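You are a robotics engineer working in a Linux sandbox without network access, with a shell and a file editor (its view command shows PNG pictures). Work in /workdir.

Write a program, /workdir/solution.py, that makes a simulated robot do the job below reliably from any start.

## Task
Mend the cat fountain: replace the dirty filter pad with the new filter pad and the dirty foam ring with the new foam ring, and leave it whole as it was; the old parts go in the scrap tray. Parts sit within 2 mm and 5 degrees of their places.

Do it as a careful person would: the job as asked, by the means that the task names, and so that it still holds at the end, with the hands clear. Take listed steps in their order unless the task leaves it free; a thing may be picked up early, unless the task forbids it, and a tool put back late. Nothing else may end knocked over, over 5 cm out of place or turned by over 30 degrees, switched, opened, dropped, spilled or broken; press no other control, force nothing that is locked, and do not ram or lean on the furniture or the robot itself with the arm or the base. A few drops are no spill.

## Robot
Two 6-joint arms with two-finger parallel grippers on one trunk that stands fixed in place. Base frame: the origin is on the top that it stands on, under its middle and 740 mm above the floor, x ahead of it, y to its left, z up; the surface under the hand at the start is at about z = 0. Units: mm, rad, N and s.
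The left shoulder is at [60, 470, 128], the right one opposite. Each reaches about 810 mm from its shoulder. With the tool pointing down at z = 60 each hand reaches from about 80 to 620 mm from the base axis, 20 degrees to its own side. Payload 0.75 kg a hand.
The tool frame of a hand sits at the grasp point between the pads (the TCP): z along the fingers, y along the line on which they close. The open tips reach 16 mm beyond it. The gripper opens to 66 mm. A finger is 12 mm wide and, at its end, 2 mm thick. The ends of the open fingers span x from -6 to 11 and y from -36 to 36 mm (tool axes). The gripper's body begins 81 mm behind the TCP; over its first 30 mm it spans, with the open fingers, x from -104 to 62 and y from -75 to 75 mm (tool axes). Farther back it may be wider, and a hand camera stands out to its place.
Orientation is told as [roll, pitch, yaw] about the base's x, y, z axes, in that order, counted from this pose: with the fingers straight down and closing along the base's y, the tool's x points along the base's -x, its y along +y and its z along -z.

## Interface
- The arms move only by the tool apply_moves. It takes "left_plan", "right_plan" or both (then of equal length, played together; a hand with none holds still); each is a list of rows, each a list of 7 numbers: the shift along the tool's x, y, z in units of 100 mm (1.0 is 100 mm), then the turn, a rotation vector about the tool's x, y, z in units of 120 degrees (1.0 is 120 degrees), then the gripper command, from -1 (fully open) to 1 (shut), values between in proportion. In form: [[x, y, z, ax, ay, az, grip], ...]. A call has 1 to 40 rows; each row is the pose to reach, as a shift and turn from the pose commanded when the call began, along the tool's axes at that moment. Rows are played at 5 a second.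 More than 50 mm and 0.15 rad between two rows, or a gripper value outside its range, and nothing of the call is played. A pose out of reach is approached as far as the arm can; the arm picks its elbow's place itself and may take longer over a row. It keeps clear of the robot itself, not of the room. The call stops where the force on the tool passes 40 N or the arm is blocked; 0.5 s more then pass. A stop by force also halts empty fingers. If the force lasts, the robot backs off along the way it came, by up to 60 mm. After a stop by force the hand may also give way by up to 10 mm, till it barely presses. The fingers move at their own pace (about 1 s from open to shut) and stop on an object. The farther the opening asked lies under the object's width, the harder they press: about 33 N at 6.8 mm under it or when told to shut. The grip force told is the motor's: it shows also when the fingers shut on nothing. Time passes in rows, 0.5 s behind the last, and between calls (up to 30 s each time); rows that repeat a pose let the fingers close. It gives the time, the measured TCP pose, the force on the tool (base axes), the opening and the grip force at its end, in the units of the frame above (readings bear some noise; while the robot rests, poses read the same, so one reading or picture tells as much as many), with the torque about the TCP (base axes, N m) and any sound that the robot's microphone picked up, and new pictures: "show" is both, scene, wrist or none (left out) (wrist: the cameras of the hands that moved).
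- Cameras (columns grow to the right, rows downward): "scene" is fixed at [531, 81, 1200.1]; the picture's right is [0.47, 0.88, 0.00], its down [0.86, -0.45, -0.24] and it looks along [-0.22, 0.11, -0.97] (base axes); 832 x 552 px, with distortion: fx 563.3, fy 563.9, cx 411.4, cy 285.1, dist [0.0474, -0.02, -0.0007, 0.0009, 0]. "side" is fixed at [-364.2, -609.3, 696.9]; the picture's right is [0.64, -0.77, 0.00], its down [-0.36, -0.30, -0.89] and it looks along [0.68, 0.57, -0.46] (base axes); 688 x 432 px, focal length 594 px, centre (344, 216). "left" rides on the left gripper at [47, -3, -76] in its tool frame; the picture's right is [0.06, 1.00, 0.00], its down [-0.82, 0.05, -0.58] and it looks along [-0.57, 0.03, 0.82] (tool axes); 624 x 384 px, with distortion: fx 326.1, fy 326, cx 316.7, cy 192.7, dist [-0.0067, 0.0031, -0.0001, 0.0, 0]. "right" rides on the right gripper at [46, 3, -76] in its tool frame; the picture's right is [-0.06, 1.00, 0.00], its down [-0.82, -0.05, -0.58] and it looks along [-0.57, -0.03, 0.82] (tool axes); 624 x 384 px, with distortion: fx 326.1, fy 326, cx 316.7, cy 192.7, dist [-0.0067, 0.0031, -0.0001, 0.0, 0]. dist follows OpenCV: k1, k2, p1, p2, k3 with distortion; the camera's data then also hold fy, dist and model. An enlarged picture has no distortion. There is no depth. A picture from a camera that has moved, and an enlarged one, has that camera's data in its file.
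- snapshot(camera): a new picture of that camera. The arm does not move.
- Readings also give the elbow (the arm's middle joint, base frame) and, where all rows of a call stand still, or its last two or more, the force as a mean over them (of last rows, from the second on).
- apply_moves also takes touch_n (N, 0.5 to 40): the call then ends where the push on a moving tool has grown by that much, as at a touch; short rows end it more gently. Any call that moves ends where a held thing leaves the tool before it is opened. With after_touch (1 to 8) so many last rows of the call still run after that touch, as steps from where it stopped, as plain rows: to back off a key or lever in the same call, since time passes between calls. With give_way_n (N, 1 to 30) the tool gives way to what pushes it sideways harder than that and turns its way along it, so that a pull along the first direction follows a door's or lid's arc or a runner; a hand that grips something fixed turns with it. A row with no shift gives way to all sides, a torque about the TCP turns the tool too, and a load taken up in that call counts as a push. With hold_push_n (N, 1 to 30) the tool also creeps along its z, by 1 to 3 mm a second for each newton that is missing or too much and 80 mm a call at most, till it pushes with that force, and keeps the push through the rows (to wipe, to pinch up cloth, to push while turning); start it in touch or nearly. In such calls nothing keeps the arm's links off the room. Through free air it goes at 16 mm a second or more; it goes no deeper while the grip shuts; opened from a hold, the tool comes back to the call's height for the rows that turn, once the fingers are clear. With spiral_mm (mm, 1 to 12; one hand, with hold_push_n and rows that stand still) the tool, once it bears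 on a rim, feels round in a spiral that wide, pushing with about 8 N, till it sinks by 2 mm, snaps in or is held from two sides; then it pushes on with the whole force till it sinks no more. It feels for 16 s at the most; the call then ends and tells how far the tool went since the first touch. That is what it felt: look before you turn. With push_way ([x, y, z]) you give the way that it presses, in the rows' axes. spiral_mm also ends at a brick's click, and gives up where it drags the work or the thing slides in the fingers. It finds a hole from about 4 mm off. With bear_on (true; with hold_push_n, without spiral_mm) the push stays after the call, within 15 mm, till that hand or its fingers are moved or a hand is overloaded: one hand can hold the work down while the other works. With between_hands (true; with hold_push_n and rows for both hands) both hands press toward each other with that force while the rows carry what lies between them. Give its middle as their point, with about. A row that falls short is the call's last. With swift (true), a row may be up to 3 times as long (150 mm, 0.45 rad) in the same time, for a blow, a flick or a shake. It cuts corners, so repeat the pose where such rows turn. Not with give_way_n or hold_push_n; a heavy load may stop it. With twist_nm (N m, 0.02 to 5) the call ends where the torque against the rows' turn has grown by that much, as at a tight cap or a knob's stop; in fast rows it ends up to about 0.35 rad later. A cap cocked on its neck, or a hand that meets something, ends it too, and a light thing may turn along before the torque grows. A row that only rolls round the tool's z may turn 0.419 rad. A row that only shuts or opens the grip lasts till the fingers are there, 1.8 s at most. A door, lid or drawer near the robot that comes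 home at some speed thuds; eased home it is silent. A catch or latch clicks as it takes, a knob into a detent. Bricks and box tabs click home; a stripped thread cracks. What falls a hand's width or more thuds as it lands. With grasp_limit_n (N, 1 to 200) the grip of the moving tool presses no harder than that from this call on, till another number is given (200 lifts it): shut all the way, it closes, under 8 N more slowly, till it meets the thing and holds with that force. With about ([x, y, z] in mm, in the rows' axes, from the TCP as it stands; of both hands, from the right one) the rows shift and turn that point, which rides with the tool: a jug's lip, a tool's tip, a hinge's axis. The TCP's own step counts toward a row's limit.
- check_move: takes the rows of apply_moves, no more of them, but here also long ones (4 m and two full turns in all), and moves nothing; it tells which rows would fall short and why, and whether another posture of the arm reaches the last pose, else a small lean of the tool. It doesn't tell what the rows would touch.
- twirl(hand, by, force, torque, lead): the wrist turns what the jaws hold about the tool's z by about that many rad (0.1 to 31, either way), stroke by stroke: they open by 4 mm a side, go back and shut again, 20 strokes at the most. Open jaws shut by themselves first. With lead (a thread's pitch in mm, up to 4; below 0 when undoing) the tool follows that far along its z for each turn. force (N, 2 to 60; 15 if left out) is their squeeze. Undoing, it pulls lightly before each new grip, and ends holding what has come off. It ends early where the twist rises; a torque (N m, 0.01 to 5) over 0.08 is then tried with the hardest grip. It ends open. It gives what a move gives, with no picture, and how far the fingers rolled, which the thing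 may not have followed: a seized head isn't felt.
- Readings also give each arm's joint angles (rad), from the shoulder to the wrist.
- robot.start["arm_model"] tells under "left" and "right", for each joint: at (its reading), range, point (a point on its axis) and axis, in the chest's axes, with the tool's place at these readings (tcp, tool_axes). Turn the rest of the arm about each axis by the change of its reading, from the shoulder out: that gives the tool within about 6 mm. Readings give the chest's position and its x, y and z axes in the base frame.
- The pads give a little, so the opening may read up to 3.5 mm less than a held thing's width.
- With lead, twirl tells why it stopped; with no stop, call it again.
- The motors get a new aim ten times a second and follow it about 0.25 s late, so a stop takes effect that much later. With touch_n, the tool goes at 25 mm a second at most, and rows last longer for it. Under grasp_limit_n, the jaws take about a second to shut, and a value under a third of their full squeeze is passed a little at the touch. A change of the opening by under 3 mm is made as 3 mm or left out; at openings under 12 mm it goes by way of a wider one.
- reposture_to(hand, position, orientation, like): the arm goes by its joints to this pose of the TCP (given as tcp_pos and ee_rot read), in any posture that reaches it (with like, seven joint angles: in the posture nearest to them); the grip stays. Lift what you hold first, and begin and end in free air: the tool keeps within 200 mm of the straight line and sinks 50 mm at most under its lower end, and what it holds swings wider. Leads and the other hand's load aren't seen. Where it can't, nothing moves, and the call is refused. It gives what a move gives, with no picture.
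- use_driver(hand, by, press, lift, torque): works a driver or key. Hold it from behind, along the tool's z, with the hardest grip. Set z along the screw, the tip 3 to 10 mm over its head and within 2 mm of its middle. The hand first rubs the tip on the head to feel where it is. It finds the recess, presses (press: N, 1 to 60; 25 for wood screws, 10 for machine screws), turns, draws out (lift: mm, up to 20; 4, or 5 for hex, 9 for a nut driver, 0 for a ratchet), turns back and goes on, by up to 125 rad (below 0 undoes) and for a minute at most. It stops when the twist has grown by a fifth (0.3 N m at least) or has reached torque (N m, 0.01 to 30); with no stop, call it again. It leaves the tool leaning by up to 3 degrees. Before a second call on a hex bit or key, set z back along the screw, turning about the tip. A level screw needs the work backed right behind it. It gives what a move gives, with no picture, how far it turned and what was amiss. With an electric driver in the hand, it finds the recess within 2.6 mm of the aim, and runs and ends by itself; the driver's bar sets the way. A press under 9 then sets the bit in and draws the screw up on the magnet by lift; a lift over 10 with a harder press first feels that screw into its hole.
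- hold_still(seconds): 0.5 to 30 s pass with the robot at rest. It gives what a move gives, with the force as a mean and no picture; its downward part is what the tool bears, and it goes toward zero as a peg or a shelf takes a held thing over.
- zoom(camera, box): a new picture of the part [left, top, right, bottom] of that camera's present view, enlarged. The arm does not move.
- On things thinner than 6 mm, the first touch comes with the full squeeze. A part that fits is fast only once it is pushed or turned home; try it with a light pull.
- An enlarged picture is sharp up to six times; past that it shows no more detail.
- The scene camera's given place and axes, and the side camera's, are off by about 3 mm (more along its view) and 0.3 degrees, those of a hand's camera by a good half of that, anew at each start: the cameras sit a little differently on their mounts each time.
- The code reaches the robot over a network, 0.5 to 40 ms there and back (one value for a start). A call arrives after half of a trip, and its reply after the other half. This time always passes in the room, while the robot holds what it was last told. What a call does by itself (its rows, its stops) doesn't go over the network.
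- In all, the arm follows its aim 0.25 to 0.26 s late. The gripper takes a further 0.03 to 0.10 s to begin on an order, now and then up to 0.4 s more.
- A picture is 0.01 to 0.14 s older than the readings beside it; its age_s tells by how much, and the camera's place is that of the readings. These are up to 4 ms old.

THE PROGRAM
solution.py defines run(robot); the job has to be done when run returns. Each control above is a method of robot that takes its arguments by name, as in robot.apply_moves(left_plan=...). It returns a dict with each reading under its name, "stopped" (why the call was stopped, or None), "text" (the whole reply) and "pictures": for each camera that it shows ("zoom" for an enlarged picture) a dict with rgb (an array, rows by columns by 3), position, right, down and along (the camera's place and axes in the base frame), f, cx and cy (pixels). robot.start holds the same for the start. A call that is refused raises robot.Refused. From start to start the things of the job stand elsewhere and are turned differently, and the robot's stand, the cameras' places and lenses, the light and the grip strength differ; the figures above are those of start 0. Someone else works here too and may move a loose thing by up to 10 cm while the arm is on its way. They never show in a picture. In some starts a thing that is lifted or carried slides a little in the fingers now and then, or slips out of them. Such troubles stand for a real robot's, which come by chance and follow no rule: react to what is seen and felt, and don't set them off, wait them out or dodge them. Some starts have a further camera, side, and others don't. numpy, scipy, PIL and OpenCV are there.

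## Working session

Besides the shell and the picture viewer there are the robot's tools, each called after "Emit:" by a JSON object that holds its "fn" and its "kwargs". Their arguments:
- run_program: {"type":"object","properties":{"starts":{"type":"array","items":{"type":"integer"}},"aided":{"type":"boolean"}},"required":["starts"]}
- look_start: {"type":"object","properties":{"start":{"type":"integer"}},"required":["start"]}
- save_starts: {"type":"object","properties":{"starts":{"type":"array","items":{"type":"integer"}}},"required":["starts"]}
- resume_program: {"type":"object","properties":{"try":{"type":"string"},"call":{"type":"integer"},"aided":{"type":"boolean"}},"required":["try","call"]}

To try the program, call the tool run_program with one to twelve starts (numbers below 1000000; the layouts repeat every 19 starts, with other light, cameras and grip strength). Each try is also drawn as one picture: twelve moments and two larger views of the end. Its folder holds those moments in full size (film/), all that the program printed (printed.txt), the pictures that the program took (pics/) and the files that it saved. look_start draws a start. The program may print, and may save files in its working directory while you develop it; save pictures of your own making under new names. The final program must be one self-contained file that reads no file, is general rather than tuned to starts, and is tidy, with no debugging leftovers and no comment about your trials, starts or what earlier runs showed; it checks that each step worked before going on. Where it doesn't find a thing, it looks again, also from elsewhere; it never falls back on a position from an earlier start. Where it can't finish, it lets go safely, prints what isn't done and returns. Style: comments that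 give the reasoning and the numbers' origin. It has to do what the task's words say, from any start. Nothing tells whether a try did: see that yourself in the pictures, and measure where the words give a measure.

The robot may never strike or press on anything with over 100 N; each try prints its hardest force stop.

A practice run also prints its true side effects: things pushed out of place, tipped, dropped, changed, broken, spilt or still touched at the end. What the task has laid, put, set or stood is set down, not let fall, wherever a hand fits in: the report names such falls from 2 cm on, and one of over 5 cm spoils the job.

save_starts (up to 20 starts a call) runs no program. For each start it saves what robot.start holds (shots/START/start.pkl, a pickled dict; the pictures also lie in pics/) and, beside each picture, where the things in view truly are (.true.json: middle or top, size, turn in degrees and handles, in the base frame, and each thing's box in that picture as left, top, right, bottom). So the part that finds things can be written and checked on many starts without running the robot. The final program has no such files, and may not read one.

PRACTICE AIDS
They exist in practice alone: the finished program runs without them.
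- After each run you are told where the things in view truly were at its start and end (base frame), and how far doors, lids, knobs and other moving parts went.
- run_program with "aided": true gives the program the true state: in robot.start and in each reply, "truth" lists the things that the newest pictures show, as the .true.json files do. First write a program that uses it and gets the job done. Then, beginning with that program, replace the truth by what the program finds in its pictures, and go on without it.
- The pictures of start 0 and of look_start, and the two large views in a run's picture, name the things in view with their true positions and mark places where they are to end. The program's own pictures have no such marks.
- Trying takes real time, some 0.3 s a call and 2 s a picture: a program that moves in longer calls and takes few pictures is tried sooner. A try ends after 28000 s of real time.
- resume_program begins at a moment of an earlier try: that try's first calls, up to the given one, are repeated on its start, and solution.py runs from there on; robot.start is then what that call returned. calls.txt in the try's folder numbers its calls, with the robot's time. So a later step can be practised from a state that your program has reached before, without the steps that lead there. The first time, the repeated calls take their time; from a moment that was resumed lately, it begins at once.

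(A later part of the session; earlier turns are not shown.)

```bash
cd /workdir && cat src/40_arm.py src/50_table.py
```

```text
# ---------------------------------------------------------------- the arms
# Link sizes and ranges are those of robot.start["arm_model"], written as one chain that serves both arms:
# base about z, shoulder and elbow about y, wrist about x, y and x.

UPPER_ARM = np.array([59.55, 0.0, 300.0])
FOREARM, WRIST = 300.0, 199.7
WRIST_TO_TOOL = np.array([[0.0, 0, 1], [0, 1, 0], [-1, 0, 0]])
LOWEST = np.array([-2.95, -1.75, -1.2, -2.9, 0.15, -2.9])       # the ranges, less a margin; the elbow never quite
HIGHEST = np.array([2.95, 1.17, 1.48, 2.9, 2.14, 2.9])          # straightens, and the wrist stays bent
FULL_OPENING = 66.0
PINCH = np.array([2.5, 0.0, 8.0])       # the middle of the fingertips' flat faces, in the tool's frame

# A finger, with y counted from its gripping face: the hulls of its blade and its carriage, and three edges near its tip.
FINGER_HULLS = [[(-2.5, 0, 16), (8, 0, 16), (8, 4.5, 16), (-2.5, 4.5, 16), (19, 5, -33), (19, 24, -33), (-27, 6, -58),
                 (-27, 26, -58), (19, 6, -58), (19, 26, -58)],
                list(itertools.product((-27, 27), (13, 42), (-50, -62))) + [(19, 10, -35), (19, 24, -35)]]
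FINGER_EDGES = [((-2, 0.2, 15), (-14, 3.4, -20), 20), ((-1, 0.15, 16), (7, 0.15, 16), 6),
                ((7.85, 4.5, 15.3), (15.15, 18, -19), 20)]


def on_both_fingers(points, opening):
    points = np.array(points, float) + [0, opening / 2, 0]
    return points, points * [1, -1, 1]


def chain(q):
    """The tool's place (from the shoulder) and axes at the angles q; q may be an array of postures."""
    upper = turn_z(q[..., 0]) @ turn_y(q[..., 1])
    fore = upper @ turn_y(q[..., 2])
    hand = fore @ turn_x(q[..., 3]) @ turn_y(q[..., 4]) @ turn_x(q[..., 5])
    return upper @ UPPER_ARM + FOREARM * fore[..., 0] + WRIST * hand[..., 0], hand @ WRIST_TO_TOOL


def unchain(pose):
    """The angles that put the tool at this pose (from the shoulder), elbow up. Too far a pose gives a straight arm."""
    wrist = pose.at(-WRIST)
    upper, span = norm(UPPER_ARM), norm(wrist)
    lift = math.atan2(wrist[2], math.hypot(wrist[0], wrist[1]))
    at_shoulder = math.acos(np.clip((upper ** 2 + span ** 2 - FOREARM ** 2) / (2 * upper * span), -1, 1))
    at_wrist = math.acos(np.clip((FOREARM ** 2 + span ** 2 - upper ** 2) / (2 * FOREARM * span), -1, 1))
    base, fore = math.atan2(wrist[1], wrist[0]), at_wrist - lift
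    shoulder = math.atan2(UPPER_ARM[2], UPPER_ARM[0]) - lift - at_shoulder
    rest = (turn_z(base) @ turn_y(fore)).T @ pose.R @ WRIST_TO_TOOL.T
    return np.array([base, shoulder, fore - shoulder, math.atan2(rest[1, 0], -rest[2, 0]),
                     math.acos(np.clip(rest[0, 0], -1, 1)), math.atan2(rest[0, 1], rest[0, 2])])


def hand_axes(yaw, lean=0.0):
    """The fingers point down, and by lean toward yaw; the camera is then on the near side."""
    return turn_z(yaw) @ turn_y(-lean) @ TOOL_DOWN


class Calibration:
    """The hand truly lies several degrees from where it is read. Errors in the joints' zeros and in the seats of the
    base and the tool explain that to about 0.3 mm. They are solved from all that the hand's camera has seen: each
    thing stands upright at a known height, and stays in one place as long as it bears the same label."""

    DOUBT = np.r_[np.array([2, 1, 1, 4, 4, 3]) * DEG, 6, 6, 4, 0.6 * DEG, 0.6 * DEG, 3, 3, 4, [0.4 * DEG] * 3]
    NOISE = np.diag(spread(0.15, 0.3, 0.1)[:5] ** 2)    # what the model leaves unexplained in any sighting
    MISFIT = 30         # a true sighting adds about 5 to the sum of squares

    def __init__(self, shoulder):
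        self.shoulder = shoulder
        self.errors = np.zeros(len(self.DOUBT))
        self.records = []       # (joints, the thing's pose in the tool's frame, whitening, label, height)
        self.anchors = {}       # label: where the scene camera saw it; that ties the arm's frame to the scene's
        self.places = {}        # label: solved place
        self.cost = 0.0

    def frames(self, errors):
        return (Pose(self.shoulder + errors[6:9], turn([errors[9], errors[10], 0])),
                Pose(errors[11:14], turn(errors[14:])))

    def tool(self, q):
        base, seat = self.frames(self.errors)
        return base * Pose(*chain(q + self.errors[:6])) * seat

    def joints(self, tool):
        base, seat = self.frames(self.errors)
        return unchain(base.inverse() * tool * seat.inverse()) - self.errors[:6]

    def add(self, q, seen, label, height):
        """Takes the sighting in, unless it contradicts the earlier ones. Tells whether it did."""
        doubt = np.linalg.inv(seen.weight + np.diag(1 / spread(100, 100, 50, 50) ** 2))[:5, :5] + self.NOISE
        record = (q, self.tool(q).inverse() * seen.pose, np.linalg.cholesky(np.linalg.inv(doubt)).T, label, height)
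        errors, places, cost = self.solve(self.records + [record], {label: seen.pose.p[:2], **self.places})
        if cost > self.cost + self.MISFIT:
            return False
        self.records.append(record)
        self.errors, self.places, self.cost = errors, places, cost
        return True

    def solve(self, records, places):
        q, poses, whitening, labels, heights = zip(*records)
        q, whitening = np.array(q), np.array(whitening)
        names = list(places)
        which = np.array([names.index(label) for label in labels])
        anchored = [i for i, name in enumerate(names) if name in self.anchors]
        anchors = np.array([self.anchors[names[i]] for i in anchored]).reshape(-1, 2)
        feet, axes = np.array([pose.p for pose in poses]), np.array([pose.R[:, 2] for pose in poses])
        count = len(self.DOUBT)

        def misfits(unknowns):
            errors, spots = unknowns[:count] * self.DOUBT, unknowns[count:].reshape(-1, 2)
            base, seat = self.frames(errors)
            p, R = chain(q + errors[:6])
            foot = base.carry(p + np.einsum("nij,nj->ni", R, seat.carry(feet)))
            axis = np.einsum("nij,nj->ni", R, axes @ seat.R.T) @ base.R.T
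            off = np.column_stack([foot[:, :2] - spots[which], foot[:, 2] - heights, -axis[:, 1], axis[:, 0]])
            # The scene camera is good to 4 mm. Its pull levels off, as the thing may have been moved since.
            pull = (spots[anchored] - anchors) / 4
            pull /= np.sqrt(1 + (pull ** 2).sum(1, keepdims=True) / 12)
            return np.concatenate([np.einsum("nij,nj->ni", whitening, off).ravel(), unknowns[:count], pull.ravel()])

        unknowns = np.r_[self.errors / self.DOUBT, np.ravel(list(places.values()))]
        for _ in range(6):
            now = misfits(unknowns)
            slopes = np.column_stack([(misfits(unknowns + 1e-4 * unit) - now) / 1e-4
                                      for unit in np.eye(len(unknowns))])
            step = np.linalg.solve(slopes.T @ slopes + 1e-4 * np.eye(len(unknowns)), -slopes.T @ now)
            unknowns += step
            if np.abs(step).max() < 0.02:
                break
        spots = unknowns[count:].reshape(-1, 2)
        return unknowns[:count] * self.DOUBT, dict(zip(names, spots)), float((misfits(unknowns) ** 2).sum())


class Link:
    """The robot, with its latest readings."""

    def __init__(self, robot):
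        self.robot, self.readings = robot, robot.start

    def call(self, control, **arguments):
        reply = getattr(self.robot, control)(**arguments)
        if "left_tcp_pos" in reply:
            self.readings = reply
        return reply


def eased(length, stride):
    """Fractions of a way, one for each row: a brisk start and a slow arrival, since a joint that comes in fast
    overshoots into its friction band."""
    marks, left = [], length
    while left > 0.3:
        left -= min(stride, 4 + 1.5 * (length - left), 0.7 + 0.4 * left)
        marks.append(1 - max(left, 0) / length)
    return marks[:-1] + [1.0]


class Arm:
    """Moves the true hand. Friction leaves each joint short of its command by an angle that depends on the way it
    turns, so each command leads by that angle, which is learnt from the moves through free air."""

    BAND = np.array([0.15, 0.9, 0.3, 0.1, 0.2, 0.12]) * DEG     # typical half widths of the friction bands
    SAG = np.array([0.0, -0.5, -0.3, 0.0, 0.0, 0.0]) * DEG      # and their typical middles
    STILL = np.array([0.02, 0.08, 0.04, 0.04, 0.04, 0.1]) * DEG     # not worth moving for: 0.5 mm at the most

    def __init__(self, link, side):
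        self.link, self.side = link, side
        start = link.robot.start
        self.shoulder = np.round(np.add(start["chest position"], start["arm_model"][side]["point"][1]))
        self.calibration = Calibration(self.shoulder)
        self.lead = {1: self.SAG + self.BAND, -1: self.SAG - self.BAND}
        self.aim = self.joints()            # the posture that is commanded
        self.opening = FULL_OPENING
        self.held, self.grip = None, None   # the part in the fingers and its pose in the tool's frame
        self.mount = self.read_pose().inverse() * View(start["pictures"][side]).camera     # in the tool's frame

    def reading(self, name):
        return np.array(self.link.readings[f"{self.side}_{name}"], float)

    def read_pose(self):
        return Pose(self.reading("tcp_pos"), Rotation.from_euler("xyz", self.reading("ee_rot")).as_matrix() @ TOOL_DOWN)

    def joints(self):
        return unchain(self.read_pose().moved(-self.shoulder))

    def pose(self):
        return self.calibration.tool(self.joints())

    def bearing(self, point):
        return math.atan2(point[1] - self.shoulder[1], point[0] - self.shoulder[0])

    def reaches(self, pose):
        q = self.calibration.joints(pose)
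        # With the wrist nearer than 110 mm to the base's axis, the hand comes too close to its own arm.
        return bool(np.all((q > LOWEST) & (q < HIGHEST))) and apart(pose.at(-WRIST), self.shoulder) > 110

    def take_command(self):
        """Rows count from the commanded pose, which is not reported. This makes it the pose that is read."""
        self.aim = self.joints()
        self.link.call("reposture_to", hand=self.side, position=self.reading("tcp_pos").tolist(),
                       orientation=self.reading("ee_rot").tolist(), like=self.reading("joint angles").tolist())

    def play(self, commands, **options):
        """Sends postures as rows, in calls of 40. Gives the reason if the robot stopped."""
        for first in range(0, len(commands), 40):
            origin = Pose(*chain(self.aim)).inverse()
            rows = []
            for q in commands[first:first + 40]:
                step = origin * Pose(*chain(q))
                rows.append([*(step.p / 100).tolist(), *(turn_vector(step.R) / (120 * DEG)).tolist(),
                             1 - 2 * self.opening / FULL_OPENING])
            stopped = self.link.call("apply_moves", **{f"{self.side}_plan": rows}, **options)["stopped"]
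            self.aim = self.joints() if stopped else q
            if stopped:
                return stopped
        return None

    def follow(self, poses, free=True):
        """Leads the hand through these poses, one a row. free: it will touch nothing on the way."""
        farthest = self.joints()
        lead = np.clip(self.aim - farthest, self.lead[-1], self.lead[1])
        way, commands = np.zeros(6), []
        for pose in poses:
            q = self.calibration.joints(pose)
            gone = q - farthest
            moving = (np.abs(gone) > self.STILL) | (gone * way > 0)
            way[moving], farthest[moving] = np.sign(gone[moving]), q[moving]
            lead = np.select([way > 0, way < 0], [self.lead[1], self.lead[-1]], lead)
            commands.append(q + lead)
        stopped = self.play(commands + commands[-1:])
        if stopped:
            raise Setback(f"the {self.side} arm was stopped: {stopped}")
        if free:
            self.learn(way, q - self.joints())

    def learn(self, way, short):
        """Part of a miss is laid to the band's width and part to its middle, which the other way shares."""
        short = np.clip(short, -self.BAND - 0.2 * DEG, self.BAND + 0.2 * DEG)
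        for sign in (1, -1):
            self.lead[sign] = self.lead[sign] + np.select([way == sign, way == -sign], [0.7, 0.3]) * short
        middle = (self.lead[1] + self.lead[-1]) / 2
        half = np.clip((self.lead[1] - self.lead[-1]) / 2, 0.2 * self.BAND, 2.5 * self.BAND)
        self.lead = {1: middle + half, -1: middle - half}

    def along(self, corners, stride=20.0, free=True):
        """From where the hand is by way of these poses, at up to stride mm a row."""
        corners = [self.pose()] + corners
        marks = np.cumsum([0] + [way_length(a, b) + 1e-6 for a, b in zip(corners, corners[1:])])
        poses = []
        for part in np.interp(np.array(eased(marks[-1], stride)) * marks[-1], marks, range(len(corners))):
            leg = min(int(part), len(corners) - 2)
            poses.append(between(corners[leg], corners[leg + 1], part - leg))
        self.follow(poses, free)

    def line(self, goal, stride=20.0, free=True):
        self.along([goal], stride, free)

    def settle(self, goal, point=PINCH, across=0.6, height=1.5):
        """Corrects until this point of the tool's frame is that near to where the goal has it."""
        for _ in range(4):
            off = self.pose().carry(point) - goal.carry(point)
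            if norm(off[:2]) < across and abs(off[2]) < height:
                return
            self.line(goal)

    def set_fingers(self, opening):
        """Gives the opening that the fingers come to. 15 N hold the steel dome well and spare the plastic parts."""
        self.opening = float(np.clip(opening, 0, FULL_OPENING))
        self.play([self.aim] * 2, grasp_limit_n=15)
        return float(self.reading("width"))

    def picture(self):
        return View(self.link.call("snapshot", camera=self.side)["pictures"][self.side])

    def look(self):
        """A picture from the hand, with the camera where it truly is and the fingers masked out."""
        view = self.picture()
        view.joints = self.joints()
        for hull in FINGER_HULLS:
            for corners in on_both_fingers(hull, self.reading("width")):
                local = self.mount.inverse().carry(corners)
                pixels = view.centre + view.focal * local[:, :2] / local[:, 2:]
                cv2.fillConvexPoly(view.hidden, cv2.convexHull(np.round(pixels).astype(np.int32)), 1)
        view.hidden = cv2.dilate(view.hidden, np.ones((7, 7), np.uint8))
        return self.placed(view)

    def placed(self, view):
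        view.camera = self.calibration.tool(view.joints) * self.mount
        return view

    def find_fingers(self):
        """The camera sits up to 4 mm off on its mount. The open fingers in its picture tell how."""
        view = self.picture()
        view.camera = self.mount
        edges = [segment(a, b, count) for *ends, count in FINGER_EDGES for a, b in on_both_fingers(ends, FULL_OPENING)]
        seen = search(view, Model([(Shape(marks=joined(edges)), Pose())]), Pose(), spread(3, 3, 0.2, 0.2), 5,
                      depths=(-4, -2, 0, 2, 4))
        if seen.share > 0.7:
            self.mount = seen.pose.inverse() * self.mount

    def skin(self, opening):
        """Points all over the hand and what it holds, in the tool's frame, for keeping clear of things."""
        blade = [(x, y, z) for z in np.linspace(16, -58, 9) for x in np.linspace(-2.5, 8, 3) + np.array([-0.34, 0, 0.22])
                 * (16 - z) for y in (0, 4.5 + 0.4 * (16 - z))]
        carriage = list(itertools.product((-27, 0, 27), (13, 28, 42), (-50,)))
        body = itertools.product(np.linspace(-104, 62, 12), np.linspace(-75, 75, 11), (-81, -111))
        camera = itertools.product((47, 58, 70), (-15, 0, 15), (-74, -98))
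        points = [*on_both_fingers(blade + carriage, opening), list(body), list(camera)]
        if self.held:
            points.append(self.grip.carry(self.held.shape.skin[::5]))
        return np.concatenate(points)

    def arc(self, start, goal, pull):
        """A way round the shoulder, drawn in by pull mm at its middle, as a function of 0 to 1."""
        ends = []
        for pose in (start, goal):
            bearing, yaw = self.bearing(pose.p), Pose(R=pose.R @ TOOL_DOWN).yaw
            slant = turn_vector(turn_z(-yaw) @ pose.R @ TOOL_DOWN)
            ends.append(np.r_[bearing, apart(pose.p, self.shoulder), pose.p[2], bearing + wrap(yaw - bearing), slant])

        def pose_at(t):
            bearing, radius, z, yaw, *slant = ends[0] + t * (ends[1] - ends[0])
            place = self.shoulder + (radius - pull * math.sin(math.pi * t)) * heading(bearing)
            return Pose([place[0], place[1], z], turn_z(yaw) @ turn(slant) @ TOOL_DOWN)
        return pose_at


# ---------------------------------------------------------------- the table

def disc(radius):
    return cv2.getStructuringElement(cv2.MORPH_ELLIPSE, (2 * int(radius) + 1,) * 2)


class Table:
    """A map of the top in cells of 5 mm: where it has been seen bare, and how high things stand on it."""

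    CELL = 5.0
    CORNER = np.array([-200.0, -700.0])

    def __init__(self, shoulders):
        self.points = np.stack(np.mgrid[-200:760:self.CELL, -700:900:self.CELL, 0:1], -1)[:, :, 0]
        self.bare = np.zeros(self.points.shape[:2], bool)
        self.light = np.zeros_like(self.bare)       # seen as something else, but not as the black robot
        self.robot = np.zeros(self.bare.shape, np.float32)
        # The trunk with its foot, and each arm's base with its plate, as (middle, radius, height).
        stands = [((0, 0), 55, 110), ((0, 0), 30, 600)]
        stands += [(shoulder, *size) for shoulder in shoulders for size in ((100, 25), (65, 200))]
        for middle, radius, height in stands:
            self.robot = np.maximum(self.robot, height * (self.distances(middle) < radius), dtype=np.float32)

    def distances(self, point):
        return np.linalg.norm(self.points[..., :2] - np.asarray(point)[:2], axis=-1)

    def cells(self, points):
        index = np.round((np.asarray(points)[..., :2] - self.CORNER) / self.CELL).astype(int)
        index = np.clip(index, 0, np.array(self.bare.shape) - 1)
        return index[..., 0], index[..., 1]

    def colours(self, view, z=0.0):
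        """The picture laid flat on the level z: red, green, blue, and where it shows anything."""
        points = self.points + z * UP
        pixels = view.project(points)
        rays = points - view.camera.p
        steep = -rays[..., 2] > 0.45 * np.linalg.norm(rays, axis=-1)
        shown = view.shows(pixels) & steep & (rays @ view.camera.R[:, 2] > 0)
        return (*np.moveaxis(view.sample(cv2.blur(view.rgb, (3, 3)), pixels).astype(float), -1, 0), shown)

    def take_in(self, view):
        """The top is green: by this measure about 0.2, and 0.08 where it shines; the floor stays under 0.05."""
        red, green, blue, shown = self.colours(view)
        bare = (green > np.maximum(red, blue)) & (2 * green - red - blue > 0.065 * (red + green + blue + 1))
        self.bare |= cv2.morphologyEx((bare & shown).astype(np.uint8), cv2.MORPH_OPEN, disc(2)) > 0
        self.light |= shown & ~bare & (red + green + blue > 220)

    def lies_under(self, thing):
        self.bare |= self.distances(thing.pose.p) < thing.shape.radius + 10

    def heights(self, things, margin):
        """How high things stand, each grown sideways by margin mm."""
        # A large light patch ahead is the leaflet: it leans back, rising by 1.4 mm a mm to 265.
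        patch = (self.light & ~self.bare & (self.points[..., 0] > 150)).astype(np.uint8)
        patch = cv2.morphologyEx(cv2.morphologyEx(patch, cv2.MORPH_CLOSE, disc(3)), cv2.MORPH_OPEN, disc(6))
        heights = np.maximum(self.robot, patch * np.minimum(1.4 * self.CELL * np.cumsum(patch, axis=0), 270),
                             dtype=np.float32)
        for thing in things:
            points = thing.pose.carry(thing.shape.skin)
            np.maximum.at(heights, self.cells(points), points[:, 2])
        return cv2.dilate(heights, disc(margin / self.CELL))

    def clearance(self, points, heights):
        """The least height of these points above what stands beneath them."""
        return float((points[:, 2] - heights[self.cells(points)]).min())

    def room(self, things):
        """For each cell, the radius of the bare circle round it."""
        free = self.bare & (self.heights(things, 0) == 0)
        for thing in things:
            free[self.cells(thing.pose.carry(thing.shape.skin))] = False
        return self.CELL * cv2.distanceTransform(np.pad(free, 1).astype(np.uint8), cv2.DIST_L2, 5)[1:-1, 1:-1]

    def tray_in(self, view):
        """A first guess at the tray's pose from the largest red patch."""
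        red, green, blue, shown = self.colours(view, 20)
        patch = (shown & (red > 1.8 * np.maximum(green, blue)) & (red > 35)).astype(np.uint8)
        outlines = cv2.findContours(patch, cv2.RETR_EXTERNAL, cv2.CHAIN_APPROX_NONE)[0]
        largest = max(outlines, key=cv2.contourArea, default=None)
        if largest is None or cv2.contourArea(largest) * self.CELL ** 2 < 0.4 * 250 * 170:
            return None
        corners = cv2.boxPoints(cv2.minAreaRect(largest))[:, ::-1] * self.CELL + self.CORNER
        side = max(corners[1] - corners[0], corners[2] - corners[1], key=norm)
        return standing(corners.mean(0), 0, math.atan2(side[1], side[0]))

    def scan(self, view, model, level, keep=4):
        """The likeliest places for the model, which stands as the pose level does, anywhere in the picture."""
        tile = 0.1 * view.camera.p[2]       # within a tile, its image only shifts
        found = []
        for x, y in itertools.product(np.arange(-50, 650, tile), np.arange(-450, 850, tile)):
            pose = level.moved([x, y, 0])
            middle = pose.at(model.middle)
            if view.shows(view.project(middle), -0.5 * tile * view.scale(middle)):
                for spin in np.arange(4 if model.period else 1) / 4 * model.period:
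                    spun = pose.spun(spin)
                    for score, ray in slid(view, model, spun, 0.75 * tile, 1):
                        there = view.camera.p + ray * (middle[2] - view.camera.p[2]) / min(ray[2], -0.05)
                        found.append((score, spun.moved(there - middle)))
        best = []
        for _, pose in sorted(found, key=lambda item: -item[0]):
            if len(best) < keep and all(apart(pose.p, other.p) > 15 for other in best):
                best.append(pose)
        return best
```

```bash
cd /workdir && cat src/55_world.py
```

```text
# ---------------------------------------------------------------- what is known of the things

SEEN = 0.6      # the least share of its edges that a thing shows when it is there; look-alikes stay under it
FEW = 40        # fewer edge points than this prove nothing


def is_found(seen):
    return seen.share > SEEN and seen.count > FEW


class World:
    def __init__(self, link, shoulders):
        self.link, self.table = link, Table(shoulders)
        self.bowl, self.tray = Thing("fountain", BOWL), Thing("scrap tray", tray_shape())
        self.old_ring, self.new_ring = ring_part("dirty foam ring", True), ring_part("new foam ring", False)
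        self.old_pad, self.new_pad = pad_part("dirty filter pad", True), pad_part("new filter pad", False)
        self.cage = Part("pump cage", CAGE, 11.7, 47, 24, (TUBE_TOP - 35, 43))
        self.holder = Part("filter holder", holder_shape(), 64, 24, 27, (TUBE_TOP, 80))
        self.dome = Part("steel dome", DOME, 74, 41, 28, (TUBE_TOP - 28, 80))
        self.flower = Part("flower spout", flower_shape(), 122, 23, 52, (TUBE_TOP,), notched=True)
        self.stack = [self.old_ring, self.cage, self.holder, self.old_pad, self.dome, self.flower]  # bottom first
        self.parts = self.stack + [self.new_ring, self.new_pad]

    def things(self, but=None):
        """All that has a known place; a part in the fingers has none."""
        return [thing for thing in [self.bowl, self.tray] + self.parts if thing.pose and thing is not but]

    def heights(self, margin, but=None):
        return self.table.heights(self.things(but), margin)

    def in_tray(self, point, margin=0):
        return bool(self.tray.pose) and all(np.abs(self.tray.pose.inverse().carry(point)[:2]) < TRAY_HALF + margin)

    def level(self, thing, point):
        """The height of the thing's foot when it stands properly at this point."""
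        if thing in self.stack:
            return thing.seat
        return TRAY_FLOOR if thing in self.parts and self.in_tray(point) else 0.0

    def showing(self):
        """The fountain's parts from the top down, as far as any shows: the dome and the holder cover the rest."""
        parts = []
        for part in self.stack[::-1]:
            parts.append(part)
            if part in (self.dome, self.holder):
                break
        return parts

    def top(self):
        return self.stack[-1] if self.stack else self.bowl

    def model(self, thing, alone=False):
        """A thing with what may hide it. What is in the fountain is one group with it, unless it is wanted alone."""
        group = [thing]
        if not alone and (thing is self.bowl or thing in self.stack):
            group = self.showing() + [self.bowl]
        base = self.level(thing, thing.pose.p) if len(group) > 1 else 0
        bodies = [(body.shape, Pose().raised(self.level(body, thing.pose.p) - base if len(group) > 1 else 0))
                  for body in group]
        others = [(other.shape, other.pose) for other in self.things() if other not in group and other.shape.faces
                  and apart(other.pose.p, thing.pose.p) < 200]
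        return Model(bodies, others)

    def stand(self, thing, xy, yaw=None):
        """Enters the thing as upright at xy. Its marks tell its turn only within their period; the rest is known
        from how it was moved. The fountain takes its parts along."""
        old = thing.pose.yaw if thing.pose else 0.0
        if yaw is None or thing.shape.period is None:
            yaw = old
        else:
            yaw = old + wrap(yaw - old, thing.shape.period)
        if thing is self.bowl:
            for part in self.stack:
                self.stand(part, xy if part.pose is None else part.pose.p[:2] - thing.pose.p[:2] + xy[:2])
        thing.pose = standing(xy, self.level(thing, np.r_[xy[:2], 0]), yaw)

    def enter(self, arm, view, thing, seen, height):
        """Hands a sighting to the arm's calibration. If it does not fit, the thing has been moved; if it does not
        fit as a moved thing either, it does not stand upright at that height."""
        for _ in range(2):
            if arm.calibration.add(view.joints, seen, thing.label, height):
                for known in self.things():
                    if known.label in arm.calibration.places:
                        self.stand(known, arm.calibration.places[known.label])
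                arm.placed(view)
                return True
            thing.touched()
        return False

    def sight(self, arm, thing, reach=12, view=None):
        """Looks from the hand for the thing, within reach mm of its known place. Tells whether it is there."""
        view = view or arm.look()
        doubt, depths = spread(4, 2, 1.2), (0,)
        if len(arm.calibration.records) == 0:       # the hand may be 25 mm and 6 degrees from where it is read
            doubt, depths, reach = spread(15, 10, 6), (-15, 0, 15), 45
        elif len(arm.calibration.records) < 3:
            doubt, reach = spread(6, 5, 2.5), max(reach, 20)
        in_fountain = thing is self.bowl or thing in self.stack
        target = self.top() if in_fountain else thing
        model = self.model(target)
        if arm.held:
            model.others.append((arm.held.shape, arm.pose() * arm.grip))
        seen = search(view, model, target.pose, doubt, reach, depths, spins=3)
        if not is_found(seen) or not (in_fountain or thing.looks_right(view, seen.pose)):
            return False
        if in_fountain:
            return self.sight_fountain(arm, view, seen.pose)
        if self.enter(arm, view, thing, seen, self.level(thing, seen.pose.p)):
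            self.stand(thing, thing.pose.p, seen.pose.yaw)
        else:
            thing.pose = seen.pose
        return True

    def sight_fountain(self, arm, view, top_pose):
        """The parts may each sit 1 mm off the tube's axis, so the largest body that shows is fitted by itself."""
        top, body = self.top(), self.dome if self.dome in self.stack else self.bowl
        foot = top_pose * Pose().raised(-self.level(top, top_pose.p))
        model = Model([(body.shape, Pose())], [(other.shape, foot * Pose().raised(self.level(other, foot.p)))
                                               for other in self.showing() if other is not body])
        if arm.held:
            model.others.append((arm.held.shape, arm.pose() * arm.grip))
        height = self.level(body, foot.p)
        seen = fit(view, model, foot * Pose().raised(height), spread(2, 2, 1.5), blur=2.5)
        if not is_found(seen) or not self.enter(arm, view, self.bowl, seen, height):
            return False
        if top is not self.bowl:
            self.stand(top, self.bowl.pose.p, top_pose.yaw)
            seen = fit(view, self.model(top, alone=True), top.pose, spread(1.5, 0.5, 0.5, 3), blur=2.5)
            if is_found(seen):
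                self.stand(top, seen.pose.p, seen.pose.yaw)
        return True

    def misfit(self, arm, view, part):
        """How far the part's foot lies above its seat, and how much it tilts; None if it does not show."""
        seen = search(view, self.model(part, alone=True), part.pose, spread(2, 3, 3), 4, depths=(-6, -3, 0))
        return (seen.pose.p[2] - part.seat, seen.pose.tilt) if is_found(seen) else None

    def scene(self):
        view = View(self.link.call("snapshot", camera="scene")["pictures"]["scene"])
        self.table.take_in(view)
        return view

    def enlarged(self, scene, point, radius):
        """The scene round this point. Its picture is three halves as wide as high, and sharp up to six times."""
        half = max((radius + 25) * scene.scale(point), scene.height / 10) * np.array([1.5, 1.0])
        middle = np.clip(scene.project(point), half, [scene.width, scene.height] - half)
        box = np.r_[middle - half, middle + half]
        return View(self.link.call("zoom", camera="scene", box=box.tolist())["pictures"]["zoom"])

    def discover(self, view, thing):
        """Searches the whole picture for the thing and enters its place. Tells whether it is there."""
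        target = self.top() if thing is self.bowl else thing
        group = self.showing() + [self.bowl] if thing is self.bowl else [thing]
        seats = [body.seat if body in self.stack else 0 for body in group]
        model = Model([(body.shape, Pose().raised(seat - seats[0])) for body, seat in zip(group, seats)])
        if thing is self.tray:
            guesses = [guess for guess in [self.table.tray_in(view)] if guess]
        else:
            guesses = self.table.scan(view, model, Pose().raised(seats[0]))
        for guess in guesses:
            close = view if view.joints is not None else self.enlarged(view, guess.at(model.middle), thing.shape.radius)
            seen = search(close, model, guess, spread(8, 3, 0.5), 20, spins=4, tries=5)
            if is_found(seen) and thing.looks_right(close, seen.pose):
                thing.touched()
                self.stand(thing, seen.pose.p)
                self.stand(target, seen.pose.p, seen.pose.yaw)
                self.table.lies_under(thing)
                return True
        return False
```

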